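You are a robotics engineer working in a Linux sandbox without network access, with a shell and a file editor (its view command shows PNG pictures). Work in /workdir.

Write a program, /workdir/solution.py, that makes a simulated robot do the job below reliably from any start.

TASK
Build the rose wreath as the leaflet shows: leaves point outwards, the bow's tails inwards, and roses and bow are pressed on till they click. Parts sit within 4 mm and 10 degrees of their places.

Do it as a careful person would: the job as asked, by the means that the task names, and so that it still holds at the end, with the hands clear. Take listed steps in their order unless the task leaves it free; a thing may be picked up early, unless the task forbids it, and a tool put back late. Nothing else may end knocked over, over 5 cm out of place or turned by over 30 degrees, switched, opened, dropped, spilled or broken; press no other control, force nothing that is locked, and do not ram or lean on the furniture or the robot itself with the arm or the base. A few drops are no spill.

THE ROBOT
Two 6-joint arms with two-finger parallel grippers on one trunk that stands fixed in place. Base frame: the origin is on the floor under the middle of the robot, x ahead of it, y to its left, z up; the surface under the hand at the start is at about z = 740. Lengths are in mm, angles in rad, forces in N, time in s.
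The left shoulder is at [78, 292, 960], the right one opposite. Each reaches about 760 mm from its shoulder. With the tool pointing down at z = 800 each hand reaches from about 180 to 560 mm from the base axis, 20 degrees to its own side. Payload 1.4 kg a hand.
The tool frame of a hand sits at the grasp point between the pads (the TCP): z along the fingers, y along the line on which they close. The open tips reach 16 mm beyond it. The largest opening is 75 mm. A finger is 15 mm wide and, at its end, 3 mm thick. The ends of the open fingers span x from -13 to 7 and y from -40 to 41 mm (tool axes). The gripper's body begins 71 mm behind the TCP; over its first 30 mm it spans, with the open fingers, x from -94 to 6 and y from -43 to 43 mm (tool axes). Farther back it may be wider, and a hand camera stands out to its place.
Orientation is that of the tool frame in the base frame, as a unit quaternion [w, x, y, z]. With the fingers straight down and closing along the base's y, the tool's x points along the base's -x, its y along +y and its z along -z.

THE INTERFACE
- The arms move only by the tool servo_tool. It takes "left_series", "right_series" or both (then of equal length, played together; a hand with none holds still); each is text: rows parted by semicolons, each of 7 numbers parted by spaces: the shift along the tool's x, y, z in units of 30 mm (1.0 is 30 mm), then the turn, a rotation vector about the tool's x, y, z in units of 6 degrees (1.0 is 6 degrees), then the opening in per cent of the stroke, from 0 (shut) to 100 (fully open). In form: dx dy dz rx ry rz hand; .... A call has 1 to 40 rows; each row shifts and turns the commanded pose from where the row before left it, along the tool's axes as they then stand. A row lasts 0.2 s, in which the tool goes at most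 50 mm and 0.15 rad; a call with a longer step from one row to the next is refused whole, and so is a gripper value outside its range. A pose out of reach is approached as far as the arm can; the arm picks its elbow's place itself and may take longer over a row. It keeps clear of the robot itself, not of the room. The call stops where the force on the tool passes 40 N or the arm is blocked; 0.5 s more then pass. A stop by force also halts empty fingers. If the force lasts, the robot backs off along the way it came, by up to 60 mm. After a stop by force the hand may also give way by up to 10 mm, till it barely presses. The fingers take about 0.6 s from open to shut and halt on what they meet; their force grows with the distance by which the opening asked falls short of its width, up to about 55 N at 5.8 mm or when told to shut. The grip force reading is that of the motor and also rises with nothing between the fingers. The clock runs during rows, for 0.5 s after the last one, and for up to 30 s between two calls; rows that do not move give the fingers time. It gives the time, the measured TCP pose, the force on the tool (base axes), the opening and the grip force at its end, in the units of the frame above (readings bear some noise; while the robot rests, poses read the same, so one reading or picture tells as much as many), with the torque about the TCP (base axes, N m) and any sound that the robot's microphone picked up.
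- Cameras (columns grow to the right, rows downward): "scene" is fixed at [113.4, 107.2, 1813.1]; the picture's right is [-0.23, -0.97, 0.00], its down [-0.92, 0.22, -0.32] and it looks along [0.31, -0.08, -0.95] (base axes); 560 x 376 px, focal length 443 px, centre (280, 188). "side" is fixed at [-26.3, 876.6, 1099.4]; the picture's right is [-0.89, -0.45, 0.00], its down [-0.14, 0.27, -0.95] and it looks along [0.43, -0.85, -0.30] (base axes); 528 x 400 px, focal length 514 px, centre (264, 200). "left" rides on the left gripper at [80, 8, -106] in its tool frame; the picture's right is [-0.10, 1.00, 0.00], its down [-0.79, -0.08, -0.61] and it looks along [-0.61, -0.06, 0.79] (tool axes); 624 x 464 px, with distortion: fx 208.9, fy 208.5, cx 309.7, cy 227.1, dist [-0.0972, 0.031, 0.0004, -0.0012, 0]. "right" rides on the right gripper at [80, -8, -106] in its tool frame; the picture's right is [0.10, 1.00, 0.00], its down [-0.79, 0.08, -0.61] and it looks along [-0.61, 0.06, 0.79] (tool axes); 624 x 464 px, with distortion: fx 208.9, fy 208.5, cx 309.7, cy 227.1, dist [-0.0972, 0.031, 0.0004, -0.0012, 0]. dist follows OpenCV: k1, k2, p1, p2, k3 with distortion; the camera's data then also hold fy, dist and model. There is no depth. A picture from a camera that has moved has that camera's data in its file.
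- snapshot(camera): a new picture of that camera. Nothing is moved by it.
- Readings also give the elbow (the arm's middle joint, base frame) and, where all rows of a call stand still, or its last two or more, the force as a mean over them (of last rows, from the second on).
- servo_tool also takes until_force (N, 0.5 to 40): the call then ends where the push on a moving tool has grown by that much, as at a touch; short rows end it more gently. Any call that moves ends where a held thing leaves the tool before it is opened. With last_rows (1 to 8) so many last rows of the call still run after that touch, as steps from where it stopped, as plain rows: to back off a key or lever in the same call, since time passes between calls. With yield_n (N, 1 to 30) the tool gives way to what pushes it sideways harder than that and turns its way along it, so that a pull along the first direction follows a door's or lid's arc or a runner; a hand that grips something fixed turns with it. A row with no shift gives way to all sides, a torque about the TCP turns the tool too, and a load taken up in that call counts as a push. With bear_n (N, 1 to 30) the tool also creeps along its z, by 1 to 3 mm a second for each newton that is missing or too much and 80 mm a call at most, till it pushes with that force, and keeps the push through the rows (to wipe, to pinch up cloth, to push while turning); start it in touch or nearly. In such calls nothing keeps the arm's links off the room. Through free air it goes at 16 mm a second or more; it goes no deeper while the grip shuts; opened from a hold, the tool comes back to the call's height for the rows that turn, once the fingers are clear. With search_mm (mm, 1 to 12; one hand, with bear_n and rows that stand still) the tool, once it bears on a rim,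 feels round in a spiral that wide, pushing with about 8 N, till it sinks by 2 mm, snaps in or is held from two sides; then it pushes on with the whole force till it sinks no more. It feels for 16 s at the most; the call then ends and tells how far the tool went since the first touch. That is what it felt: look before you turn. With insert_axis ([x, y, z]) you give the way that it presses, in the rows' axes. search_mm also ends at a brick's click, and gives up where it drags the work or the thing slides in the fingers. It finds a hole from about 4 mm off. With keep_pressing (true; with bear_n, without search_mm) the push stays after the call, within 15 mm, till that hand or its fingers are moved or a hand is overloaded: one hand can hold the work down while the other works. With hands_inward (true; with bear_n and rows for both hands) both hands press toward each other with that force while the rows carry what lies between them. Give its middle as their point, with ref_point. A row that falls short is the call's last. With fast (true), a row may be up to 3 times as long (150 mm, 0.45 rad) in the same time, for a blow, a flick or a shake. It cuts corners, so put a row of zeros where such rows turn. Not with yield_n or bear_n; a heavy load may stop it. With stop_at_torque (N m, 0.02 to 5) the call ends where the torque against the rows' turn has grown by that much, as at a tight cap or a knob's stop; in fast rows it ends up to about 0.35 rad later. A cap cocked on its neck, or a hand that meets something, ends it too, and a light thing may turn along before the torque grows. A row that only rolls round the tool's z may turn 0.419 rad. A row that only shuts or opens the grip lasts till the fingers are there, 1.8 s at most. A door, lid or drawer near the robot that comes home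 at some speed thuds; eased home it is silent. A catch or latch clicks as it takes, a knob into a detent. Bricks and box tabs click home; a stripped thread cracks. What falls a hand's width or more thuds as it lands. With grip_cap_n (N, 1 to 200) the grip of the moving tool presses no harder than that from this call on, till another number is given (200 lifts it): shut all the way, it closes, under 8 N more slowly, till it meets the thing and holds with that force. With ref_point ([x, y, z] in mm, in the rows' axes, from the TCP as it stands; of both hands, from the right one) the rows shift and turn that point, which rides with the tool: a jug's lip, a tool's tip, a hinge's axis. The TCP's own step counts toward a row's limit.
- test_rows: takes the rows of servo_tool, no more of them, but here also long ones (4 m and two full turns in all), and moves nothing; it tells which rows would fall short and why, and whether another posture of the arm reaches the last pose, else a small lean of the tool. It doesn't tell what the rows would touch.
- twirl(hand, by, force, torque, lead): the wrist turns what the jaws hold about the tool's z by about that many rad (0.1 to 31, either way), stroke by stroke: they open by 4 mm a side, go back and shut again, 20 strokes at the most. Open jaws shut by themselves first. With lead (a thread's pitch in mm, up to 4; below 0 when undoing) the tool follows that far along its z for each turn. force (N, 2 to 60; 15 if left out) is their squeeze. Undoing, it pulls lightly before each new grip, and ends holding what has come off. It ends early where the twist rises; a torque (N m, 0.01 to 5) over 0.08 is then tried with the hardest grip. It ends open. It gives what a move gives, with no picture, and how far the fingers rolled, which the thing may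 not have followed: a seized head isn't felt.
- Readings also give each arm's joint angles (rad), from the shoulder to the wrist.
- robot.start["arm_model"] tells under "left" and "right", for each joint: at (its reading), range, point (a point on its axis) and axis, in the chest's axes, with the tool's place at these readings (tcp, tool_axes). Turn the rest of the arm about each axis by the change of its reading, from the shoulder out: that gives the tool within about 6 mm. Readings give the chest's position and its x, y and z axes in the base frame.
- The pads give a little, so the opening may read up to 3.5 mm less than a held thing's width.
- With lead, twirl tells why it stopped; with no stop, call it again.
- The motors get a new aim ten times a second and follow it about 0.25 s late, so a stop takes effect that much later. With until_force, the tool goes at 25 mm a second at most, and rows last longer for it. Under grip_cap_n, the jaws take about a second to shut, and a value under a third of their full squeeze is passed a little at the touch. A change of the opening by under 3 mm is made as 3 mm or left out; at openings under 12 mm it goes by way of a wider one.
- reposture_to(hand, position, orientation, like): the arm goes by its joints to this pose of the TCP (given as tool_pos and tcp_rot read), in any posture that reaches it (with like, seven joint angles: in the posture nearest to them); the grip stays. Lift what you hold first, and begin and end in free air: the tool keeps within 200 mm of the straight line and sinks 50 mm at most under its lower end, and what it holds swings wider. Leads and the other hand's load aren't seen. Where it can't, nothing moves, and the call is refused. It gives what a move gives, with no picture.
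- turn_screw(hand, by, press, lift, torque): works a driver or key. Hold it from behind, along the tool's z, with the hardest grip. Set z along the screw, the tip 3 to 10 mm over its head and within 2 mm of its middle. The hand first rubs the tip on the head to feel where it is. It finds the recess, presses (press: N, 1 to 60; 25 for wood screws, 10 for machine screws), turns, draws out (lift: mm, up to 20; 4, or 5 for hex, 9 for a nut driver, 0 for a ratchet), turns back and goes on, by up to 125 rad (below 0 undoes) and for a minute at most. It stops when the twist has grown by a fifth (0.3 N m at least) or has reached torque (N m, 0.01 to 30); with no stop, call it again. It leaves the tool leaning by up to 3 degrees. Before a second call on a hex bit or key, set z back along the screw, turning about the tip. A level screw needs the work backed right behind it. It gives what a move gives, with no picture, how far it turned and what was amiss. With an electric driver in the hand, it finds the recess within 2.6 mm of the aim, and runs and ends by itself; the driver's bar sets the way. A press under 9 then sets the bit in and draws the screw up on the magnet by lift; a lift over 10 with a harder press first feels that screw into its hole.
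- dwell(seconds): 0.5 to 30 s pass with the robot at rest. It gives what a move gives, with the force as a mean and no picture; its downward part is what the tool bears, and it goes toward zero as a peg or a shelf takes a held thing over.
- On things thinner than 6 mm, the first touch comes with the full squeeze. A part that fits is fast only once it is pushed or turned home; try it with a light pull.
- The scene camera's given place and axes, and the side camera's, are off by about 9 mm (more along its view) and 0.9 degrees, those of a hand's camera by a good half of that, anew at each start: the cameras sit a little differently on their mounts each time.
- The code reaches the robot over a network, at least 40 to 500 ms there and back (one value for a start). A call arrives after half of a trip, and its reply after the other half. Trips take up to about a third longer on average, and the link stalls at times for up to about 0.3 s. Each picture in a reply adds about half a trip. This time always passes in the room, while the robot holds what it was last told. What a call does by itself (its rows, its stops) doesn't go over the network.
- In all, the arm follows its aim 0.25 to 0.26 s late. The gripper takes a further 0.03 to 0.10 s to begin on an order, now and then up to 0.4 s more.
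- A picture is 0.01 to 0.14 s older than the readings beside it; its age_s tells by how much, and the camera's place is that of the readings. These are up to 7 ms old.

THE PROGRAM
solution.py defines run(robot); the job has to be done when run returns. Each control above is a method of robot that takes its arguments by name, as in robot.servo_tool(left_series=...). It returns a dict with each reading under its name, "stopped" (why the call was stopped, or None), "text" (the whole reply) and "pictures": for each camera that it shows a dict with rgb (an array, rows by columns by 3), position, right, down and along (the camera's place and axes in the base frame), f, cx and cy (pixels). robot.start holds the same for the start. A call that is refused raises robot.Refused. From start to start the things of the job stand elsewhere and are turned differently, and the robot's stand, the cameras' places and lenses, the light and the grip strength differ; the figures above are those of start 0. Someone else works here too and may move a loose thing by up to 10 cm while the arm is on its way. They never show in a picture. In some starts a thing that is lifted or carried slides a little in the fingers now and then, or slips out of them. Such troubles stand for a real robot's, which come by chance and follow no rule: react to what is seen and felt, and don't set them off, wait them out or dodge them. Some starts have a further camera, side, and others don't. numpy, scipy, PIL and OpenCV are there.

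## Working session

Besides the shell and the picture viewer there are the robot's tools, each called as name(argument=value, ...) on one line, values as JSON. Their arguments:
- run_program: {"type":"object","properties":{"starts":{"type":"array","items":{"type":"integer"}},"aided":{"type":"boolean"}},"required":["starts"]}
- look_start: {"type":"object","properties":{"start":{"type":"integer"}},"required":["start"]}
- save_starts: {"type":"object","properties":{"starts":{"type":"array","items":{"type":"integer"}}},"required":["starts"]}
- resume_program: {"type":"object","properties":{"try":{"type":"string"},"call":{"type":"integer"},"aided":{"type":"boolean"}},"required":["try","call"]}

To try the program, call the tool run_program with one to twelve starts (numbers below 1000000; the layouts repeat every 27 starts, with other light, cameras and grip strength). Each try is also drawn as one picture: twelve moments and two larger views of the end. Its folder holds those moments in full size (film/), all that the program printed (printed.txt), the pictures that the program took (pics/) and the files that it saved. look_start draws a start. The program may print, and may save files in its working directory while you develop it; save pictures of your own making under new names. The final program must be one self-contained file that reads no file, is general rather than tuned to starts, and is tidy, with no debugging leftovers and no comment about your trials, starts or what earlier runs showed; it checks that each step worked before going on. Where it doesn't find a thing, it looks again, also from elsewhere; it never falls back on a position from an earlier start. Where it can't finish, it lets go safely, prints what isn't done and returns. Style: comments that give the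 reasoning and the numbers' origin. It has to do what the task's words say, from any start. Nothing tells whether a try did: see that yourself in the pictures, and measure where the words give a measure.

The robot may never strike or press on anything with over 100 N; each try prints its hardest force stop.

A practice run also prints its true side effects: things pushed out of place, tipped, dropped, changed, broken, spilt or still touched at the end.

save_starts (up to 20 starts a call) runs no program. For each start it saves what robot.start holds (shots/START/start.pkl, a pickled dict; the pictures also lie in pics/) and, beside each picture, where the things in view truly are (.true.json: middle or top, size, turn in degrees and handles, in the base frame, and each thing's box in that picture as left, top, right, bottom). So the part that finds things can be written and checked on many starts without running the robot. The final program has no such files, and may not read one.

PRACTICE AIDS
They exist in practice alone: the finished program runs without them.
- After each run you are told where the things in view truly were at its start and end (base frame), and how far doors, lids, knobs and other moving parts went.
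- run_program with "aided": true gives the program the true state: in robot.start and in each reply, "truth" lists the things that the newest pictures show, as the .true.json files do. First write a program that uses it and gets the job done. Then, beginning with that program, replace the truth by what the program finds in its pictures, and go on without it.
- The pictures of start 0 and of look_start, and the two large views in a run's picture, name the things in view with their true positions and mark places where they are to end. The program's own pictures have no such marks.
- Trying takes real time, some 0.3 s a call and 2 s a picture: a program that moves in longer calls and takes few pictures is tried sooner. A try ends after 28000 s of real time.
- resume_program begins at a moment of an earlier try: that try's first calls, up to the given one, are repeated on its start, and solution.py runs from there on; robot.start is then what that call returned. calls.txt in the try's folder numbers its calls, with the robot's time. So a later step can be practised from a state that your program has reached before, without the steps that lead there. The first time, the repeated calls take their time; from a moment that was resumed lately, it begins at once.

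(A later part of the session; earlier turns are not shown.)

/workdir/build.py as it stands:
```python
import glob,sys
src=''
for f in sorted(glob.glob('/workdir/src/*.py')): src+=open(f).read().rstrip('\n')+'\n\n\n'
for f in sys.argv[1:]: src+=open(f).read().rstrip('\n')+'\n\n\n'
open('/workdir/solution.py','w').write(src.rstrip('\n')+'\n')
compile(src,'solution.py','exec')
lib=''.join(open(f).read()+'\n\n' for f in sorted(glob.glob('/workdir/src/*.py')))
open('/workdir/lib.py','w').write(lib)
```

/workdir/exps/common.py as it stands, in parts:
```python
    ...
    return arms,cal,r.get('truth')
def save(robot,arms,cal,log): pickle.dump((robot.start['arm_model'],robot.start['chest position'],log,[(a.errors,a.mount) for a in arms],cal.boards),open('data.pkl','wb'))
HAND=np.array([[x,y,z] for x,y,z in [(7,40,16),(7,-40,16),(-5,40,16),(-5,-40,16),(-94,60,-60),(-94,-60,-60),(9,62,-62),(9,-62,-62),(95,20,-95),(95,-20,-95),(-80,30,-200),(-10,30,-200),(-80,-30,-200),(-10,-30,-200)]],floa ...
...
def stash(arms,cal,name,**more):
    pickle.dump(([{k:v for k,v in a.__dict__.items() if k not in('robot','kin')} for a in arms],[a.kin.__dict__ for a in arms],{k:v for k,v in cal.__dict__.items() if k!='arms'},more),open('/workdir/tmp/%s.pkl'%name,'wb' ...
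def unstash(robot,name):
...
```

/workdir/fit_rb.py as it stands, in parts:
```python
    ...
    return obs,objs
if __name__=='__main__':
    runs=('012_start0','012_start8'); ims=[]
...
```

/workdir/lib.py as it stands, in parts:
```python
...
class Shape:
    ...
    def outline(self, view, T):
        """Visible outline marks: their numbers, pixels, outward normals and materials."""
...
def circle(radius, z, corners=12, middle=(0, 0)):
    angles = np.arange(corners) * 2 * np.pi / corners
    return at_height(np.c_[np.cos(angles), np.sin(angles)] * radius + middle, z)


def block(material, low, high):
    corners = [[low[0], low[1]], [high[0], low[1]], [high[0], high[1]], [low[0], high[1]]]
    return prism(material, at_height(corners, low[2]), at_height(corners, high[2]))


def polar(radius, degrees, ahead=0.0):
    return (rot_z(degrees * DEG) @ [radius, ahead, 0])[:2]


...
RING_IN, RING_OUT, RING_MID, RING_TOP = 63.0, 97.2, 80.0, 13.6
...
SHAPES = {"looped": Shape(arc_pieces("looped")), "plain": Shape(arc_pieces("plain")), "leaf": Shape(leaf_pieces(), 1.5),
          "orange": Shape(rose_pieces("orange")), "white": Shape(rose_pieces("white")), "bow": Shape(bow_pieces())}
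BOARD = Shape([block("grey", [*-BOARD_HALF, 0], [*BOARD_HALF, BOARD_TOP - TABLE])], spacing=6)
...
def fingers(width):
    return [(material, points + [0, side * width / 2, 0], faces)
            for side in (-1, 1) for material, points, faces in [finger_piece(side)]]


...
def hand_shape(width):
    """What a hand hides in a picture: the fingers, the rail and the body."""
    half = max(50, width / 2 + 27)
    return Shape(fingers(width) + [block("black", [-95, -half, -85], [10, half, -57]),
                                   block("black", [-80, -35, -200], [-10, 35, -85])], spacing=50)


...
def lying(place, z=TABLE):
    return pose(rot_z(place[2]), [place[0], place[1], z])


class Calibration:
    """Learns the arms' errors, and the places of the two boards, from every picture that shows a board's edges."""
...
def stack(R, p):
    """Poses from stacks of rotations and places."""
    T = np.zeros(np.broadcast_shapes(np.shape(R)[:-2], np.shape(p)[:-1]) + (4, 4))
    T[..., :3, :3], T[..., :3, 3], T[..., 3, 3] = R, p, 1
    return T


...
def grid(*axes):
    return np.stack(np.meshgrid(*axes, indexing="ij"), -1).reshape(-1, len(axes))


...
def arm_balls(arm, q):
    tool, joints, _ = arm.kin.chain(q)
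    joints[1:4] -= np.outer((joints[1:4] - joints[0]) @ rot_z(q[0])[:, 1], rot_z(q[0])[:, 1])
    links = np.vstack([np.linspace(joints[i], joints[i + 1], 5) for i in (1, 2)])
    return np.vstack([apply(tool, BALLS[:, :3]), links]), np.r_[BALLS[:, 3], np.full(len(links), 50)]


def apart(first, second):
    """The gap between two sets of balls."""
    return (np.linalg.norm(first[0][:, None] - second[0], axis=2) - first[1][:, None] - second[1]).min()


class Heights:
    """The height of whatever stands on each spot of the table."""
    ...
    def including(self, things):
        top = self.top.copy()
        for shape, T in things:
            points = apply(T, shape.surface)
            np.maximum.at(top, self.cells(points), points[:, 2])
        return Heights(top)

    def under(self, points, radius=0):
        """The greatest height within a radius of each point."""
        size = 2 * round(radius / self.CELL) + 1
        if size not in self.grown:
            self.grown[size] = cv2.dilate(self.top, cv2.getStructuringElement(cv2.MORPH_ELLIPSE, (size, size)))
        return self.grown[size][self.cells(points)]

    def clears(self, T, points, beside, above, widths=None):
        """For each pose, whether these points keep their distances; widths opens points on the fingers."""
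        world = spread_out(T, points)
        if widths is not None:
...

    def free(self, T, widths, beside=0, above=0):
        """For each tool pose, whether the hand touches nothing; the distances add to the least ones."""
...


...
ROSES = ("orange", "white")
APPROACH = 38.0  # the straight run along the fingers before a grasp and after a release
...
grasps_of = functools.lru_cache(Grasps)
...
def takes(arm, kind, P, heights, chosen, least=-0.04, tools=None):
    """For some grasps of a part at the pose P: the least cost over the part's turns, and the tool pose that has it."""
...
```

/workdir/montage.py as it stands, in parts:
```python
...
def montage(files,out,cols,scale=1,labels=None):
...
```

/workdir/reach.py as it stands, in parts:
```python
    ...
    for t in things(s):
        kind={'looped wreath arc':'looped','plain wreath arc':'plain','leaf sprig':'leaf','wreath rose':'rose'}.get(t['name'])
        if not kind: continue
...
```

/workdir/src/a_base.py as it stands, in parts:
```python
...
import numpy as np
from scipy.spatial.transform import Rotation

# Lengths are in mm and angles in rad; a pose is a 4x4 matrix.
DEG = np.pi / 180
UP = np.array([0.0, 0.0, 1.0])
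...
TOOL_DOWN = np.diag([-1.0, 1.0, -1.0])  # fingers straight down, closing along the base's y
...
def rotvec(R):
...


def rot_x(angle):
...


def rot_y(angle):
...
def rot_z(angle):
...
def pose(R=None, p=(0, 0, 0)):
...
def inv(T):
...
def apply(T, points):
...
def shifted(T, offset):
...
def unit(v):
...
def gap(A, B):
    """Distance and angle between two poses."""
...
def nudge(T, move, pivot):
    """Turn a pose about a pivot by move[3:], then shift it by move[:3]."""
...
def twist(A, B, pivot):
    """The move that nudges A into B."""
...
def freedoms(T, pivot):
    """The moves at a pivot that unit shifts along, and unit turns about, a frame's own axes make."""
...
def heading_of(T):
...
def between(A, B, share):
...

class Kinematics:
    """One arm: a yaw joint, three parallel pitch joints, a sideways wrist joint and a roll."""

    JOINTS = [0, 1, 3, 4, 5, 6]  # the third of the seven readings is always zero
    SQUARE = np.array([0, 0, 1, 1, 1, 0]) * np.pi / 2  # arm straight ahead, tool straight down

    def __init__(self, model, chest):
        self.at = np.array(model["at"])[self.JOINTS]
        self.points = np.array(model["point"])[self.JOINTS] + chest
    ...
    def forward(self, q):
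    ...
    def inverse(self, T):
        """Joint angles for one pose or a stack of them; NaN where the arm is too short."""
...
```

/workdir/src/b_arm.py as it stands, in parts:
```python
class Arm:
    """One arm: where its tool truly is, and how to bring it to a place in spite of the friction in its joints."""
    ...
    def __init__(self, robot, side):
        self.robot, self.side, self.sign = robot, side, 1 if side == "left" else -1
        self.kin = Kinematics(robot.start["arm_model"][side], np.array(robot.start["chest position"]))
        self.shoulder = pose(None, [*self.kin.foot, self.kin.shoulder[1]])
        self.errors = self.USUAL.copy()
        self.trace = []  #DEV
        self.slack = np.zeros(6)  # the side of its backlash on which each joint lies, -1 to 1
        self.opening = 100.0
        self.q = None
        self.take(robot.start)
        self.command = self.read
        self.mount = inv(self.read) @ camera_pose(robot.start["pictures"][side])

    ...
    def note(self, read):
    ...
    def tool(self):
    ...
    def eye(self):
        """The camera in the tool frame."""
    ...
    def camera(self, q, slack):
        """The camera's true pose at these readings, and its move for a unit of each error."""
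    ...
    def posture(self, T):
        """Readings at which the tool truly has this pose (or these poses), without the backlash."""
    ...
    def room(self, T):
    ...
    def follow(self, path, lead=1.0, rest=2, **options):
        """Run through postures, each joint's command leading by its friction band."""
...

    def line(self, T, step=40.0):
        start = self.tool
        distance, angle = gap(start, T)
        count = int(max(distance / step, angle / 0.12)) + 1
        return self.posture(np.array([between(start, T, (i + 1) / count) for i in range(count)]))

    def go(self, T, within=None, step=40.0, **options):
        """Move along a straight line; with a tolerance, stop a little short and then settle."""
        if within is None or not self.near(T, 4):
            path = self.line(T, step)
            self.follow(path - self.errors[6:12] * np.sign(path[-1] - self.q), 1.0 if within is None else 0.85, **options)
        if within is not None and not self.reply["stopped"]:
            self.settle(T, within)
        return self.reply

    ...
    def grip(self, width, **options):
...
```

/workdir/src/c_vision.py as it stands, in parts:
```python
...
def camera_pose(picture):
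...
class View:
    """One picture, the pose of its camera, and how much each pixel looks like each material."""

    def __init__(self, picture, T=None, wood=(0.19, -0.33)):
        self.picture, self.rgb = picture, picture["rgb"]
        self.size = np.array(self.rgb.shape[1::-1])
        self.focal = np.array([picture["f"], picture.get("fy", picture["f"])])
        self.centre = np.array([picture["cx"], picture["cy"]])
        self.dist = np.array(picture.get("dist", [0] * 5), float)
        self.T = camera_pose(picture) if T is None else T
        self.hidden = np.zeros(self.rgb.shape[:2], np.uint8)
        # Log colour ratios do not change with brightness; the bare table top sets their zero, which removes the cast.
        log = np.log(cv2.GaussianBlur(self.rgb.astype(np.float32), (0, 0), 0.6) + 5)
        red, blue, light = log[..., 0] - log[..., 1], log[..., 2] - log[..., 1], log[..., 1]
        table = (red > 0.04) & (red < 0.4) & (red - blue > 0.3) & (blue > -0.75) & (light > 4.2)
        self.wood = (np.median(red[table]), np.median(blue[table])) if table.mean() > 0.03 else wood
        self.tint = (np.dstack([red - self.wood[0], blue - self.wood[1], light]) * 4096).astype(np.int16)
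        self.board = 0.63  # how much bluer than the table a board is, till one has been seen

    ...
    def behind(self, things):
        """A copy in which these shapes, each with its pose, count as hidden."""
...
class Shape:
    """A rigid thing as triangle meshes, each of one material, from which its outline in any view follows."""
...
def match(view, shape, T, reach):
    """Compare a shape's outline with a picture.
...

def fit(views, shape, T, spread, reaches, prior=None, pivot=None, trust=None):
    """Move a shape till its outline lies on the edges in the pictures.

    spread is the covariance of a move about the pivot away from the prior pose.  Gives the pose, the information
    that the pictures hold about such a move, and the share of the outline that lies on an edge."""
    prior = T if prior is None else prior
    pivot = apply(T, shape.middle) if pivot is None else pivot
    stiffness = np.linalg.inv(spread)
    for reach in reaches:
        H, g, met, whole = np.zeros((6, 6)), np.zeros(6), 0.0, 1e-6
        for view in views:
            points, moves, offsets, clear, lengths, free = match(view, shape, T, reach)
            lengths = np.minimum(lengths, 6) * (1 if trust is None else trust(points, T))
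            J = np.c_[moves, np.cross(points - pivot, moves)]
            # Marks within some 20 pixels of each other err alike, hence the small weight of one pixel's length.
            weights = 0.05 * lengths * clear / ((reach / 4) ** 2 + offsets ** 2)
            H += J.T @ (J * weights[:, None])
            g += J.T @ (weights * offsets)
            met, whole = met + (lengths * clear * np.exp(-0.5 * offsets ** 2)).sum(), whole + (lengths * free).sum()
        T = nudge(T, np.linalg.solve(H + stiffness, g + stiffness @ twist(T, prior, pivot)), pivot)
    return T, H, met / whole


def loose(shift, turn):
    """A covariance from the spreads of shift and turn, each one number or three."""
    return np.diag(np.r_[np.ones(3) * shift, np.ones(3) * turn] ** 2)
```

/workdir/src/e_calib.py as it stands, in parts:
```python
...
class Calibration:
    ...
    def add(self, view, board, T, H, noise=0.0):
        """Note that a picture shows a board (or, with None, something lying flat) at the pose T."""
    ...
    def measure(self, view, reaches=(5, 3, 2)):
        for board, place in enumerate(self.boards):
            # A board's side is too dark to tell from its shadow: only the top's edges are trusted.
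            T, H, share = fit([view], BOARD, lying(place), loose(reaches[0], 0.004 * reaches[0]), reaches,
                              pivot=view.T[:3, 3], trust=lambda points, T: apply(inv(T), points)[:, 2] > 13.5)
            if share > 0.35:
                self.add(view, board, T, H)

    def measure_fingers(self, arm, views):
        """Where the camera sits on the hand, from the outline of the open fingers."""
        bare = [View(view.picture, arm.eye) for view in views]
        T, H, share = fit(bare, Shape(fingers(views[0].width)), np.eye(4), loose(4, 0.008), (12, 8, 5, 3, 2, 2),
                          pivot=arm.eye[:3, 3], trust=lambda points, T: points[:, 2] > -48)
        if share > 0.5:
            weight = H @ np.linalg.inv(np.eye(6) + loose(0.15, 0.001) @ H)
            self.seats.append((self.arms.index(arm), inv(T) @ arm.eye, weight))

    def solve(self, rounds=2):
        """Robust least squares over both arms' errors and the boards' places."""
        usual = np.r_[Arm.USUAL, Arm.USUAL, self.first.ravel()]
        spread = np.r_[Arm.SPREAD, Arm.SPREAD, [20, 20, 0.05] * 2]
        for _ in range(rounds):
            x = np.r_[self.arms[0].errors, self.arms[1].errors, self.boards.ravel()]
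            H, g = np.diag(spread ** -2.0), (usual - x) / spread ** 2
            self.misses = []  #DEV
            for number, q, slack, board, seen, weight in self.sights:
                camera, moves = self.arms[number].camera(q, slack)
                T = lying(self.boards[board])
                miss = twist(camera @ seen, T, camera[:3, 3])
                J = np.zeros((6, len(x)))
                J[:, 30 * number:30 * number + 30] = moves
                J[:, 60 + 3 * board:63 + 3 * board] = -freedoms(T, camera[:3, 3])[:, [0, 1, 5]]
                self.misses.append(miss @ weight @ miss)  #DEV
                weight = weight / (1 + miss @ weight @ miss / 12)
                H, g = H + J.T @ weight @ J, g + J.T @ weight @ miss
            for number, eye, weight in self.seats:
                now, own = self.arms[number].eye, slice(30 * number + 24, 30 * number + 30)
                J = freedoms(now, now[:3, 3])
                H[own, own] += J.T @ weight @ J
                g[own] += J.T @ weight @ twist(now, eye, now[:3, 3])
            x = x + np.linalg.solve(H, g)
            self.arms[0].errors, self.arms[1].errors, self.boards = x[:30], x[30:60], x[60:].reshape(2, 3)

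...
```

```bash
cd /workdir && cat > src/h_bench.py <<'E'
# ---------------------------------------------------------------- the bench: moving about and looking

class Trouble(Exception):
    """A step did not work; it is begun again from a fresh look."""


class Part:
    def __init__(self, kind, T):
        self.kind, self.shape, self.T = kind, SHAPES[kind], T
        self.seat = None  # its place in the wreath, once it is there

    @property
    def middle(self):
        return apply(self.T, self.shape.middle)


class Bench:
    """Both arms, and what is known of the table and the things on it."""

    def __init__(self, robot):
        self.robot = robot
        self.arms = [Arm(robot, "left"), Arm(robot, "right")]
        self.parts, self.ground, self.calibration = [], Heights(), None
        self.tints = {}  # for each camera, the colours of the table and of the boards

    def other(self, arm):
        return self.arms[arm is self.arms[0]]

    def things(self, *skipped):
        skipped += tuple(arm.load for arm in self.arms)
        return [(part.shape, part.T) for part in self.parts if part not in skipped]

    def heights(self, *skipped):
        return self.ground.including(self.things(*skipped))

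    # ---- moving

    def route(self, arm, goal, heights):
        """The lowest free way to a pose: up, across with the joints turning evenly, and down."""
        start, seat = arm.tool, arm.seat()
        low, high = sorted((start[2, 3], goal[2, 3]))
        for level in (low, high, high + 20, high + 45, high + 80, high + 130, high + 190):
            first, last = (shifted(T, [0, 0, max(0, level - T[2, 3])]) for T in (start, goal))
            ends = arm.kin.inverse(inv(seat) @ np.array([first, last]))
            if np.isnan(ends).any():
                continue
            count = int(np.abs((ends[1] - ends[0]) * [1, 1, 1, 0.8, 0.6, 0.6]).max() / 0.04) + 1
            swept = np.array([seat @ arm.kin.forward(q) for q in np.linspace(*ends, 2 * (count // 2) + 3)])
            even = swept.copy()
            even[:, 2, 3] = np.linspace(first[2, 3], last[2, 3], len(even))
            for across in (even, swept):
                # The tool strays by about a centimetre on the move.
                if arm.room(across).min() > -0.09 and heights.free(across, max(arm.width, arm.opening * 0.75 * (not arm.load)), 12, 10).all() \
                        and (not arm.load or heights.clears(across @ arm.hold, arm.load.shape.sparse, 14, 11).all()):
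                    legs = [line(start, first, 25), across[2::2], line(last, goal, 25)]
                    return [arm.posture(leg) for leg, ends in zip(legs, ((start, first), (first, last), (last, goal)))
                            if gap(*ends)[0] + 100 * gap(*ends)[1] > 1]
        return None

    def travel(self, arm, goal):
        legs, other = self.route(arm, goal, self.heights()), self.other(arm)
        if legs is None:
            raise Trouble("no free way for the %s arm" % arm.side)
        balls = arm_balls(other, other.q)
        if any(apart(arm_balls(arm, q), balls) < 10 for leg in legs for q in leg):
            if other.load or self.yielding:
                raise Trouble("the arms are in each other's way")
            self.yielding = True
            try:
                self.park(other)
            finally:
                self.yielding = False
        for leg in legs:
            if arm.follow(leg, rest=1)["stopped"]:
                raise Trouble("the %s arm was stopped: %s" % (arm.side, arm.reply["stopped"]))

    yielding = False

    def park(self, arm):
        if gap(arm.tool, arm.parking)[0] > 40:
            self.travel(arm, arm.parking)

    # ---- looking

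    def snap(self, arm):
        reply = self.robot.snapshot(camera=arm.side)
        picture = reply["pictures"][arm.side]
        arm.note(camera_pose(picture) @ inv(arm.mount))
        view = View(picture, arm.camera(arm.q, arm.slack)[0], *self.tints.get(arm.side, ()))
        view.arm, view.q, view.slack, view.width = arm, arm.q, arm.slack, arm.width
        view = view.behind([(hand_shape(round(each.width)), each.tool) for each in self.arms])
        self.truth = reply.get("truth")  #DEV
        view.log = dict(cam=arm.side, pic=picture, T=view.T, q=arm.q, slack=arm.slack, width=arm.width, tool=arm.tool, truth=self.truth)  #DEV
        LOG.append(view.log)  #DEV
        return view

    def viewpoint(self, arm, target, distances, wish, heights):
        """A free pose from which the camera has a clear sight of a point; wish gives the cost of each direction to look from."""
        azimuth = np.arctan2(*(target[:2] - arm.kin.foot)[::-1])
        out, side, roll = grid(np.arange(-0.5, 1.3, 0.2), np.arange(-0.9, 0.91, 0.3), np.arange(-1.8, 1.9, 0.36)).T
        R = Rotation.from_euler("ZYX", np.c_[azimuth + 0 * out, -out, side]).as_matrix() @ \
            Rotation.from_rotvec(np.outer(roll, UP)).as_matrix() @ TOOL_DOWN
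        # The fingers hide the lower half of the picture; these directions lie in the upper one.
        sights = [distance * unit(np.array([a, b, 1.0])) for distance in distances for a in (-0.28, -0.05) for b in (-0.55, 0, 0.55)]
        T = np.concatenate([stack(R, target - R @ (arm.eye[:3, 3] + sight)) for sight in sights])
        T = T[arm.room(T) > 0.06]
        offsets = (T @ arm.eye)[:, :3, 3] - target
        costs = wish(unit(offsets)) + np.linalg.norm(offsets, axis=1) / 250 + 0.08 * np.abs(arm.posture(T) - arm.q).max(1) if len(T) else []
        other = self.other(arm)
        balls = arm_balls(other, other.q) if other.load else None
        order = np.argsort(costs)
        for some in np.array_split(order, len(order) // 300 + 1):
            rays = target + offsets[some, None] * np.linspace(0.22, 1, 16)[:, None]
            good = heights.free(T[some], 75, 20, 25) & (rays[..., 2] > heights.under(rays, 4)).all(1)
            for i, ray in zip(some[good], rays[good]):
                if not balls or apart(arm_balls(arm, arm.posture(T[i])), balls) > 25 and \
                        apart((ray, np.zeros(len(ray))), (balls[0][2:], 0.8 * balls[1][2:])) > 0:
                    return costs[i], T[i]
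        return np.inf, None

    def view_of(self, target, wish, arms, distances=(165, 215)):
        """A picture of a point, by whichever of the arms gets the better one."""
        heights = self.heights()
        plans = [(*self.viewpoint(arm, target, distances, wish, heights), arm) for arm in arms]
        for cost, T, arm in sorted(plans, key=lambda plan: plan[0]):
            if T is not None and self.route(arm, T, heights) is not None:
                self.travel(arm, T)
                return self.snap(arm)
        raise Trouble("no viewpoint")
E
python3 - <<'E'
s=open('/workdir/src/b_arm.py').read()
s=s.replace('''        self.opening = 100.0
''','''        self.opening = 100.0
        self.load = self.hold = None  # the part in the fingers, and its pose in the tool frame
        self.parking = pose(rot_z(0.9 * self.sign) @ TOOL_DOWN, [200, 520 * self.sign, 930])  # out of the scene camera's way
''')
a=s.index('    def line(self, T'); b=s.index('    def go(self')
s=s[:a]+s[b:]
s=s.replace("path = self.line(T, step)","path = self.posture(line(self.tool, T, step))")
open('/workdir/src/b_arm.py','w').write(s)
s=open('/workdir/src/a_base.py').read()
s=s.replace('''class Kinematics:''','''def line(A, B, step):
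    """Poses from A (left out) to B, at most a step and 0.12 rad apart."""
    distance, angle = gap(A, B)
    count = int(max(distance / step, angle / 0.12)) + 1
    return np.array([between(A, B, (i + 1) / count) for i in range(count)])


class Kinematics:''')
s=s.replace("# Lengths are","LOG = []  #DEV\n# Lengths are")
open('/workdir/src/a_base.py','w').write(s)
s=open('/workdir/src/c_vision.py').read()
s=s.replace("def __init__(self, picture, T=None, wood=(0.19, -0.33)):","def __init__(self, picture, T=None, wood=(0.19, -0.33), board=0.63):").replace("self.board = 0.63  # how much bluer than the table a board is, till one has been seen","self.board = board  # how much bluer than the table a board is")
open('/workdir/src/c_vision.py','w').write(s)
E
cat > exps/dev.py <<'E'
import pickle,time
np.set_printoptions(precision=1,suppress=True,linewidth=200)
def save(b): pickle.dump((b.robot.start['arm_model'] if 'arm_model' in b.robot.start else None,None,LOG,[(a.errors,a.mount) for a in b.arms],b.calibration.boards),open('data.pkl','wb'))
def from_truth(t,kind):
    R=rot_z(t['yaw']*DEG); c=np.array(t['centre'])+[-9,0,0]
    if kind=='leaf': return pose(R@rot_y(t['tilt']*DEG),c)@pose(None,[-21.5,0,-4.5])
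    if kind=='bow': return pose(R@rot_z(np.pi/2),c)@pose(None,[18.5,0,-14.4])
    if kind in('plain','looped'): return pose(R@rot_z(np.pi/2),c)@pose(None,[-74.5-16.8*(kind=='looped'),1.6,-10.8])
    return pose(rot_x(t['tilt']*DEG),c)@pose(None,[0,0,-16])
def say(r): return r['text'][:r['text'].find('clock')].strip()[:400]+str({k:v for k,v in r.items() if 'sound' in k} or '')
def rel(a,S): d=inv(S)@a.tool@a.hold; return np.r_[d[:3,3],rotvec(d[:3,:3])/DEG]
def diff(A,B): d=inv(A)@B; return np.r_[d[:3,3],rotvec(d[:3,:3])/DEG]
def mark(v,tag,*items,focus=None):
    v.log.update(tag=tag,items=list(items))
    if focus is not None: v.log['focus']=focus
class Pk(pickle.Pickler):
    def persistent_id(s,o):
        if o is s.robot: return 'robot'
        if isinstance(o,Shape): return 'S'+next(k for k in SHAPES if SHAPES[k] is o)
        if isinstance(o,type) and o.__module__==__name__: return 'C'+o.__name__
class Un(pickle.Unpickler):
    def persistent_load(s,p): return s.robot if p=='robot' else SHAPES[p[1:]] if p[0]=='S' else globals()[p[1:]]
def stash(b,name):
    with open('/workdir/tmp/%s.pkl'%name,'wb') as f: p=Pk(f); p.robot=b.robot; p.dump(b)
def unstash(robot,name):
    u=Un(open('/workdir/tmp/%s.pkl'%name,'rb')); u.robot=robot; return u.load()
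def old(robot):
    A,K,C,more=pickle.load(open('/workdir/tmp/s0.pkl','rb')); arms=[]
    for d,k in zip(A,K):
        a=Arm.__new__(Arm); a.__dict__.update(d); a.robot=robot; a.kin=Kinematics.__new__(Kinematics); a.kin.__dict__.update(k); arms.append(a); a.load=a.hold=None; a.parking=pose(rot_z(0.9*a.sign)@TOOL_DOWN,[200,520*a.sign,930])
    cal=Calibration.__new__(Calibration); cal.__dict__.update(C); cal.arms=arms
    b=Bench.__new__(Bench); b.robot,b.arms,b.calibration,b.tints=robot,arms,cal,{}
    b.ground=Heights().including([(BOARD,lying(p)) for p in cal.boards]+[(Shape([block('grey',[0,-200,0],[40,200,250])],50),pose(None,[725,60,740]))]); b.parts=[]
    for t in more['truth']:
        k={'looped wreath arc':'looped','plain wreath arc':'plain','leaf sprig':'leaf','wreath rose':'orange','satin bow':'bow'}[t['name']]
        if k=='orange' and t['centre'][0] in(354,266,267): k='white'
        b.parts.append(Part(k,from_truth(t,k)))
    return b
def near(b,x,y): return min(b.parts,key=lambda p:np.hypot(*(p.middle[:2]-[x-9,y])))
def qlook(b,p,arms=None,zs=.5):
    c=p.middle; v=[b.view_of(c,lambda e:3*np.abs(e[:,2]-.9),arms or b.arms)]; e0=unit(v[0].T[:3,3]-c)
    v.append(b.view_of(c,lambda e:3*np.abs(e@e0-.6)+np.abs(e[:,2]-.7),[v[0].arm]))
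    T,H,s=fit(v,p.shape,p.T,loose([8,8,zs],[.01*zs,.01*zs,.1]),(14,10,7,5,3,2,2)); print('look',p.kind,diff(p.T,T),round(s,2)); p.T=T
    for x in v: mark(x,'look',(p.kind,T))
def qpick(b,a,p,S):
    g=grasps_of(p.kind); ch=np.flatnonzero((g.costs<1.4)&g.fits); H=b.heights(p)
    c1,T1=takes(a,p.kind,p.T,H,ch); c2,T2=takes(a,p.kind,S,H,ch,.05); c=c1+c2+g.costs[ch]; i=c.argmin(); T=T1[i]; print('grasp',c1[i],c2[i],g.costs[ch[i]],g.tools[ch[i]][:3,3])
    assert np.isfinite(c[i])
    a.opening=g.needs[ch[i]]/.75; b.travel(a,T@pose(None,[0,0,-APPROACH])); a.go(T,1.2,step=8); G=inv(a.tool)@p.T; a.grip(0); a.load,a.hold=p,G; print('width',a.width)
    a.go(shifted(a.tool,[0,0,30]),step=10); return T2[i]@inv(T)@p.T
def both(b,a,arcs,witness=True,s=(2,.06)):
    p=a.load; v=[b.snap(a)]; c=apply(a.tool@a.hold,p.shape.middle); e0=unit(v[0].T[:3,3]-c)
    v.append(b.view_of(c,lambda e:2*np.abs(e@e0)+2*np.abs(e[:,2]-.5),[b.other(a)],(215,265,320)) if witness else b.snap(b.other(a)))
    green=[(q.shape,q.T) for q in arcs] if 'green' in p.shape.materials[:1]+p.shape.materials[-2:] and p.kind not in ROSES else []
    T,H,sh=fit([x.behind(green) for x in v],p.shape,a.tool@a.hold,loose(*s),(8,5,3,2,2)); G=inv(a.tool)@T
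    print('  inhand',diff(a.hold,G),round(sh,2),'sd',np.sqrt(np.diag(np.linalg.inv(H+1e-3*np.eye(6)))[:3]).round(2),'dist',np.linalg.norm(v[1].T[:3,3]-c).round()); a.hold=G
    for q in arcs:
        w=[x.behind([(p.shape,T)]+[(o.shape,o.T) for o in b.parts if o is not q and o is not p]) for x in v]; sp=freedoms(q.T,q.middle); sp=sp@loose([3,3,.01],[1e-4,1e-4,.03])@sp.T
        A,H,sh=fit(w,q.shape,q.T,sp,(8,5,3,2,2)); c=pose(None,[80,0,0])
        print('  arc',diff(q.T@c,A@c)[[0,1,5]],round(sh,2),'single',*[diff(A@c,fit([x],q.shape,A,sp,(3,2,2))[0]@c)[[0,1,5]] for x in w]); q.T=A
    for x in v: mark(x,'both',(p.kind,T),*[(q.kind,q.T) for q in arcs])
    return v
E
cat > exps/e14.py <<'E'
def run(robot):
    t0=time.time(); b=old(robot); L,R=b.arms; first=near(b,584,93); qlook(b,first); first.T=lying([*first.T[:2,3],heading_of(first.T)])
    p=near(b,460,399); qlook(b,p,[L]); S=first.T@pose(rot_z(np.pi/2)); qpick(b,L,p,S)
    b.travel(L,shifted(S,[0,0,35])@inv(L.hold)); both(b,L,[first]); b.first,b.p=first,p
    stash(b,'s2'); save(b); print(time.time()-t0,time.process_time())
E
python3 build.py exps/dev.py exps/e14.py
```

```text
(no output)
```

resume_program(try="013_start0", call=37, aided=true)

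```text
start 0: the program ran to its end; ended at 127 s after 18 calls; force stops 0; side effects: none; picture: runs/019_start0/film.png
truly, at the start (base frame, mm): looped wreath arc middle [584.0, 93.0, 751.0], turned -84.0 degrees; plain wreath arc middle [593.0, 306.0, 757.0], turned -77.0 degrees; plain wreath arc middle [460.0, 399.0, 765.0], turned -90.0 degrees; plain wreath arc middle [370.0, 463.0, 765.0], turned -108.0 degrees; leaf sprig middle [457.0, 239.0, 742.0], turned 67.0 degrees; leaf sprig middle [477.0, -160.0, 759.0], turned 0.0 degrees; leaf sprig middle [280.0, -104.0, 749.0], turned 7.0 degrees; leaf sprig middle [616.0, -58.0, 742.0], turned 74.0 degrees; leaf sprig middle [603.0, -300.0, 742.0], turned -58.0 degrees; wreath rose middle [343.0, 71.0, 756.0], turned -41.0 degrees; wreath rose middle [365.0, -329.0, 756.0], turned 51.0 degrees; wreath rose middle [402.0, -160.0, 770.0], turned -90.0 degrees; wreath rose middle [354.0, -253.0, 770.0], turned -13.0 degrees; wreath rose middle [266.0, -32.0, 756.0], turned 49.0 degrees; wreath rose middle [267.0, -286.0, 756.0], turned 55.0 degrees; satin bow middle [298.0, 231.0, 754.0], turned -148.0 degrees
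truly, at the end (base frame, mm): looped wreath arc middle [584.0, 93.0, 751.0], turned -84.0 degrees; plain wreath arc middle [593.0, 306.0, 757.0], turned -77.0 degrees; plain wreath arc middle [515.0, 398.0, 765.0], turned -95.0 degrees; plain wreath arc middle [370.0, 463.0, 765.0], turned -108.0 degrees; leaf sprig middle [457.0, 239.0, 742.0], turned 67.0 degrees; leaf sprig middle [477.0, -160.0, 759.0], turned 0.0 degrees; leaf sprig middle [280.0, -104.0, 749.0], turned 7.0 degrees; leaf sprig middle [616.0, -58.0, 742.0], turned 74.0 degrees; leaf sprig middle [603.0, -300.0, 742.0], turned -58.0 degrees; wreath rose middle [343.0, 71.0, 756.0], turned -41.0 degrees; wreath rose middle [365.0, -329.0, 756.0], turned 51.0 degrees; wreath rose middle [402.0, -160.0, 770.0], turned -90.0 degrees; wreath rose middle [354.0, -253.0, 770.0], turned -13.0 degrees; wreath rose middle [266.0, -32.0, 756.0], turned 49.0 degrees; wreath rose middle [267.0, -286.0, 756.0], turned 55.0 degrees; satin bow middle [298.0, 231.0, 754.0], turned -148.0 degrees
look looped [ 4.  -0.5 -1.   0.2  0.   0.1] 0.62
look plain [ 5.9  1.  -0.8  0.2 -0.  -0.7] 0.79
grasp 1.8362977759700527e-05 0.0 0.25 [80.   0.  20.5]
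width 0.0
  inhand [ 0.2  0.1  1.6 -0.2  0.7  0.2] 0.01 sd [30.2 30.4 10.2] dist 214.0
  arc [ 1.8 -1.3 -0.4] 0.75 single [-0.1  0.6  0.2] [-0.  -1.9  0.2]
17.10799813270569 4.725122384
```

```bash
cd /workdir && python3 - <<'E'
s=open('exps/dev.py').read()
s=s.replace("b.travel(a,T@pose(None,[0,0,-APPROACH])); a.go(T,1.2,step=8);","""b.travel(a,T@pose(None,[0,0,-APPROACH])); v=b.snap(a); sh=fit([v],p.shape,p.T,loose(.5,.01),(3,2))[2]; print('pre',round(sh,2))
    if sh<.3:
        t=min([t for t in b.truth if {'plain':'plain','looped':'looped','leaf':'leaf','bow':'bow'}.get(p.kind,'rose') in t['name']],key=lambda t:np.linalg.norm(t['centre']-p.middle)); p.T=from_truth(t,p.kind); qlook(b,p,[a]); return qpick(b,a,p,S)
    a.go(T,1.2,step=8);""")
open('exps/dev.py','w').write(s)
E
python3 build.py exps/dev.py exps/e14.py
```

```text
(no output)
```

resume_program(try="013_start0", call=37, aided=true)

```text
start 0: the program ran to its end; ended at 142 s after 29 calls; force stops 0; side effects: wreath arc2 is still touched; picture: runs/020_start0/film.png
truly, at the start (base frame, mm): looped wreath arc middle [584.0, 93.0, 751.0], turned -84.0 degrees; plain wreath arc middle [593.0, 306.0, 757.0], turned -77.0 degrees; plain wreath arc middle [460.0, 399.0, 765.0], turned -90.0 degrees; plain wreath arc middle [370.0, 463.0, 765.0], turned -108.0 degrees; leaf sprig middle [457.0, 239.0, 742.0], turned 67.0 degrees; leaf sprig middle [477.0, -160.0, 759.0], turned 0.0 degrees; leaf sprig middle [280.0, -104.0, 749.0], turned 7.0 degrees; leaf sprig middle [616.0, -58.0, 742.0], turned 74.0 degrees; leaf sprig middle [603.0, -300.0, 742.0], turned -58.0 degrees; wreath rose middle [343.0, 71.0, 756.0], turned -41.0 degrees; wreath rose middle [365.0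, -329.0, 756.0], turned 51.0 degrees; wreath rose middle [402.0, -160.0, 770.0], turned -90.0 degrees; wreath rose middle [354.0, -253.0, 770.0], turned -13.0 degrees; wreath rose middle [266.0, -32.0, 756.0], turned 49.0 degrees; wreath rose middle [267.0, -286.0, 756.0], turned 55.0 degrees; satin bow middle [298.0, 231.0, 754.0], turned -148.0 degrees
truly, at the end (base frame, mm): looped wreath arc middle [584.0, 93.0, 751.0], turned -84.0 degrees; plain wreath arc middle [593.0, 306.0, 757.0], turned -77.0 degrees; plain wreath arc middle [491.0, 151.0, 789.0], turned 9.0 degrees; plain wreath arc middle [370.0, 463.0, 765.0], turned -108.0 degrees; leaf sprig middle [457.0, 239.0, 742.0], turned 67.0 degrees; leaf sprig middle [477.0, -160.0, 759.0], turned 0.0 degrees; leaf sprig middle [280.0, -104.0, 749.0], turned 7.0 degrees; leaf sprig middle [616.0, -58.0, 742.0], turned 74.0 degrees; leaf sprig middle [603.0, -300.0, 742.0], turned -58.0 degrees; wreath rose middle [343.0, 71.0, 756.0], turned -41.0 degrees; wreath rose middle [365.0, -329.0, 756.0], turned 51.0 degrees; wreath rose middle [402.0, -160.0, 770.0], turned -90.0 degrees; wreath rose middle [354.0, -253.0, 770.0], turned -13.0 degrees; wreath rose middle [266.0, -32.0, 756.0], turned 49.0 degrees; wreath rose middle [267.0, -286.0, 756.0], turned 55.0 degrees; satin bow middle [298.0, 231.0, 754.0], turned -148.0 degrees
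look looped [ 3.8 -0.5 -1.   0.3  0.   0.2] 0.55
look plain [ 4.9  1.4 -1.1  0.1  0.  -0.6] 0.73
grasp 6.526103119242066e-06 0.0 0.25 [80.   0.  20.5]
pre 0.0
look plain [ 4.1  2.9  0.3  0.   0.1 -0.4] 0.75
grasp 2.1309651934142693e-06 0.0 0.05 [80.   0.  17.5]
pre 0.71
width 34.0
  inhand [-0.1 -5.2 -0.3  0.6  0.2  2.7] 0.74 sd [0.1 0.2 0.1] dist 213.0
  arc [ 1.7 -1.9 -0.3] 0.73 single [0.1 0.9 0.2] [-0.2 -1.3  0.1]
27.202116012573242 5.336845337
```

```bash
cd /workdir && export OMP_NUM_THREADS=1 && cat > seen.py <<'E'
import sys
from dev import *
def overlay(v,items,X,size,W=310):
    im,f=zoom(v.picture,X,size,W,v.T,True); im=gamma(im,.7)
    for sh,T in items:
        c=sh.outline(v,T)[0]
        if len(c):
            for u in f(apply(T,sh.marks[c])): cv2.circle(im,tuple((u*16).astype(int)),9,(255,0,255),-1,cv2.LINE_AA,4)
    return im
if __name__=='__main__':
    # seen.py run size(0=auto) slice-or-list [cols]: zoomed overlays of logged pictures that have items
    run=sys.argv[1]; size=float(sys.argv[2]); log=[l for l in load(run)[2] if l.get('items')]; ims=[]; cols=int(sys.argv[4]) if len(sys.argv)>4 else 4
    for l in eval('log[%s]'%sys.argv[3]) if ':' in sys.argv[3] else [log[i] for i in eval(sys.argv[3]+',')]:
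        v=View(l['pic'],l['T']); k,T=l['items'][0]
        im=overlay(v,[(SHAPES[k],T) for k,T in l['items']],apply(T,l.get('focus',SHAPES[k].middle)),size or (190 if k in('plain','looped') else 90),1560//cols); cv2.putText(im,str(l['tag'])+' '+l['cam'][0],(4,16),0,.5,(0,255,255),1); ims.append(im)
    montage(ims,'/workdir/tmp/seen.png',cols)
E
python3 seen.py 020_start0 250 0,1,-2,-1 2
```

```text
(no output)
```

View /workdir/tmp/seen.png

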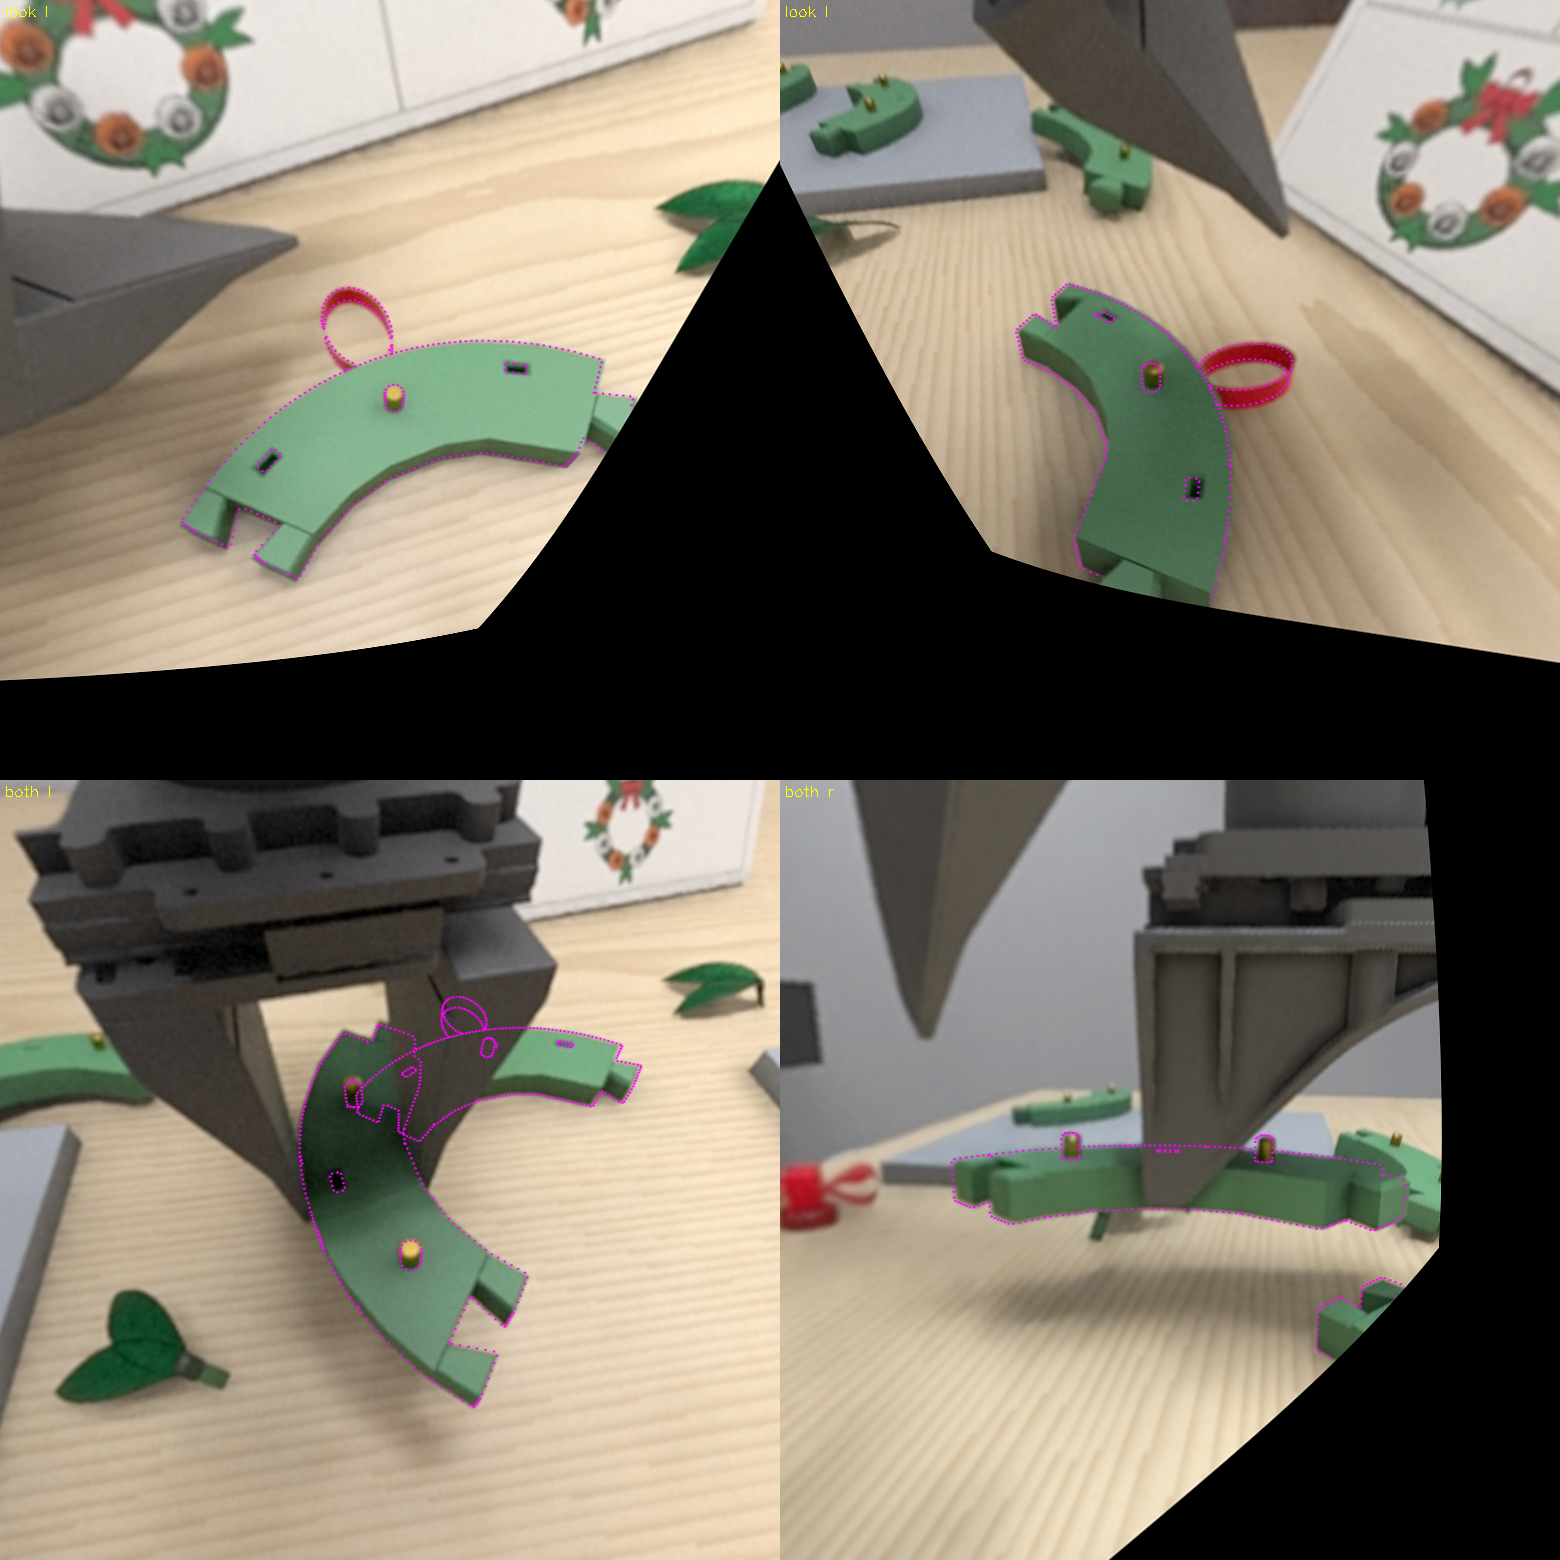

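```bash
cd /workdir && python3 - <<'E'
s=open('src/c_vision.py').read()
a=s.index('def fit(views'); b=s.index('def loose(')
s=s[:a]+'''class Guess:
    """A shape's pose while it is being fitted, with the covariance of its move about a pivot away from the first guess."""

    def __init__(self, shape, T, spread, views=(), pivot=None, trust=None):
        self.shape, self.T, self.first, self.stiffness = shape, T, T, np.linalg.inv(spread)
        self.pivot = apply(T, shape.middle) if pivot is None else pivot
        self.views, self.trust = [copy.copy(view) for view in views], trust
        self.met, self.shown = np.zeros((2, len(views)))  # outline in each picture, in pixels: on an edge, and in all

    @property
    def share(self):
        return self.met.sum() / max(self.shown.sum(), 10)


def fit(guesses, reaches, doubts=()):
    """Move shapes till their outlines lie on the edges in their pictures, which all have in the same order.

    With doubts, one covariance for each picture, the cameras move too.  Gives what the pictures tell of the moves."""
    cameras = [Guess(None, view.T, doubt, pivot=view.T[:3, 3]) for view, doubt in zip(guesses[0].views, doubts)]
    unknowns = guesses + cameras
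    places = np.arange(6 * len(unknowns)).reshape(-1, 6)
    for reach in reaches:
        told, g = np.zeros((places.size, places.size)), np.zeros(places.size)
        for own, guess in zip(places, guesses):
            for number, view in enumerate(guess.views):
                points, moves, offsets, clear, lengths, free = match(view, guess.shape, guess.T, reach)
                lengths = np.minimum(lengths, 6) * (guess.trust(apply(inv(guess.T), points)) if guess.trust else 1)
                J, where = np.c_[moves, np.cross(points - guess.pivot, moves)], own
                if cameras:
                    J, where = np.c_[J, -moves, np.cross(moves, points - cameras[number].pivot)], np.r_[own, places[len(guesses) + number]]
                # Marks within some 20 pixels of each other err alike, hence the small weight of one pixel's length.
                weights = 0.05 * lengths * clear / ((reach / 4) ** 2 + offsets ** 2)
                told[np.ix_(where, where)] += J.T @ (J * weights[:, None])
                g[where] += J.T @ (weights * offsets)
                guess.met[number], guess.shown[number] = lengths * clear @ np.exp(-0.5 * offsets ** 2), lengths @ free
        g += np.concatenate([each.stiffness @ twist(each.T, each.first, each.pivot) for each in unknowns])
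        for each, move in zip(unknowns, np.linalg.solve(told + block_diag(*(each.stiffness for each in unknowns)), g)[places]):
            each.T = nudge(each.T, move, each.pivot)
        for guess in guesses:
            for view, camera in zip(guess.views, cameras):
                view.T = camera.T
    return told


'''+s[b:]
open('src/c_vision.py','w').write(s)
s=open('src/a_base.py').read().replace('from scipy.spatial.transform','from scipy.linalg import block_diag\nfrom scipy.spatial.transform'); open('src/a_base.py','w').write(s)
s=open('src/e_calib.py').read()
a=s.index('            T, H, share = fit([view], BOARD'); b=s.index('    def measure_fingers')
s=s[:a]+'''            guess = Guess(BOARD, lying(place), loose(reaches[0], 0.004 * reaches[0]), [view], view.T[:3, 3], lambda points: points[:, 2] > 13.5)
            H = fit([guess], reaches)
            if guess.share > 0.35 and guess.met[0] > 60:
                self.add(view, board, guess.T, H)

'''+s[b:]
a=s.index('        T, H, share = fit(bare'); b=s.index('    def solve')
s=s[:a]+'''        guess = Guess(Shape(fingers(views[0].width)), np.eye(4), loose(4, 0.008), bare, arm.eye[:3, 3], lambda points: points[:, 2] > -48)
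        H = fit([guess], (12, 8, 5, 3, 2, 2))
        if guess.share > 0.5:
            weight = H @ np.linalg.inv(np.eye(6) + loose(0.15, 0.001) @ H)
            self.seats.append((self.arms.index(arm), inv(guess.T) @ arm.eye, weight))

'''+s[b:]
open('src/e_calib.py','w').write(s)
s=open('src/h_bench.py').read()
s=s.replace("for a in (-0.28, -0.05) for b in (-0.55, 0, 0.55)]","for a in (-0.3, -0.17) for b in (-0.4, 0, 0.4)]").replace("(balls[0][2:], 0.8 * balls[1][2:])","(balls[0][1:], 0.62 * balls[1][1:])")
s=s.replace('''        self.truth = reply''','''        if self.calibration:
            self.calibration.measure(view.behind(self.things() + [(each.load.shape, each.tool @ each.hold) for each in self.arms if each.load]))
            self.calibration.solve(1)
            view.T = arm.camera(arm.q, arm.slack)[0]
        self.truth = reply''')
open('src/h_bench.py','w').write(s)
s=open('exps/dev.py').read()
s=s.replace("T,H,s=fit(v,p.shape,p.T,loose([8,8,zs],[.01*zs,.01*zs,.1]),(14,10,7,5,3,2,2)); print","g=Guess(p.shape,p.T,loose([8,8,zs],[.01*zs,.01*zs,.1]),v); fit([g],(14,10,7,5,3,2,2),[loose(.5,.002)]*2); T,s=g.T,g.share; print")
s=s.replace("sh=fit([v],p.shape,p.T,loose(.5,.01),(3,2))[2]","g_=Guess(p.shape,p.T,loose(1.,.01),[v]); fit([g_],(5,3,2)); sh=g_.share")
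a=s.index('def both(')
s=s[:a]+'''def both(b,a,arcs,target=None,s=(2,.06),out=True):
    p=a.load; v=[b.snap(a)]; w=b.other(a)
    if target is not None: e0=unit(v[0].T[:3,3]-target)
    v.append(b.view_of(target,lambda e:np.abs(e@e0)+4*np.abs(e[:,2]-.6),[w],(215,265,320)) if target is not None else b.snap(w)); T=a.tool@a.hold
    green=[(q.shape,q.T) for q in arcs] if p.kind in('leaf','plain','looped') else []
    gs=[Guess(p.shape,T,loose(*s),[x.behind(green) for x in v])]+[Guess(q.shape,q.T,loose([3,3,.8],[.004,.004,.03]),[x.behind([(p.shape,T)]+b.things(q)) for x in v]) for q in arcs]
    fit(gs,(8,5,3,2,2) if target is not None else (4,3,2,2),[loose(.01,1e-5),loose(1.2,.003)]); G=inv(a.tool)@gs[0].T; c=pose(None,p.shape.middle)
    if out: print('  inhand',diff(a.hold@c,G@c),(gs[0].met/gs[0].shown*100).round(),'cam',diff(v[1].T,gs[0].views[1].T)[:3])
    a.hold=G
    for q,g in zip(arcs,gs[1:]):
        c=pose(None,[80,0,0])
        if out: print('  arc',diff(q.T@c,g.T@c),g.met.round(),g.shown.round())
        q.T=g.T
    for x,y in zip(v,gs[0].views): x.log['T']=y.T; mark(x,'both',(p.kind,gs[0].T),*[(q.kind,q.T) for q in arcs])
    return v
'''
open('exps/dev.py','w').write(s)
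E
cat > exps/e15.py <<'E'
def run(robot):
    b=unstash(robot,'s2'); L,R=b.arms; first,p=b.first,b.p; a=L
    S=lambda:first.T@pose(rot_z(np.pi/2)); J=pose(None,[*polar(80,-45,-6),0])
    both(b,L,[first],apply(S()@J,[0,0,20]))
    for k,off in enumerate(((0,0),(0,0),(0,0))):
        a.go(shifted(S(),[*off,RING_TOP+3])@inv(a.hold),.8); vs=both(b,L,[first],s=(.5,.01)); a.go(shifted(S(),[*off,RING_TOP+2])@inv(a.hold),.7)
        r0=diff(S()@J,a.tool@a.hold@J); r=a.go(shifted(S(),[*off,6])@inv(a.hold),step=2); print('try',r0,'->',diff(S()@J,a.tool@a.hold@J),a.force,say(r))
        vs+=both(b,L,[first],s=(1,.05)); print('   now',diff(S()@J,a.tool@a.hold@J))
        for v in vs: v.log['focus']=[*polar(80,-45,-6),7]
        a.go(shifted(a.tool,[0,0,16]),step=3); both(b,L,[first],s=(1,.05),out=False)
    save(b)
E
python3 build.py exps/dev.py exps/e15.py; tail -1 runs/020_start0/calls.txt
```

```text
66 141.9 s snapshot
```

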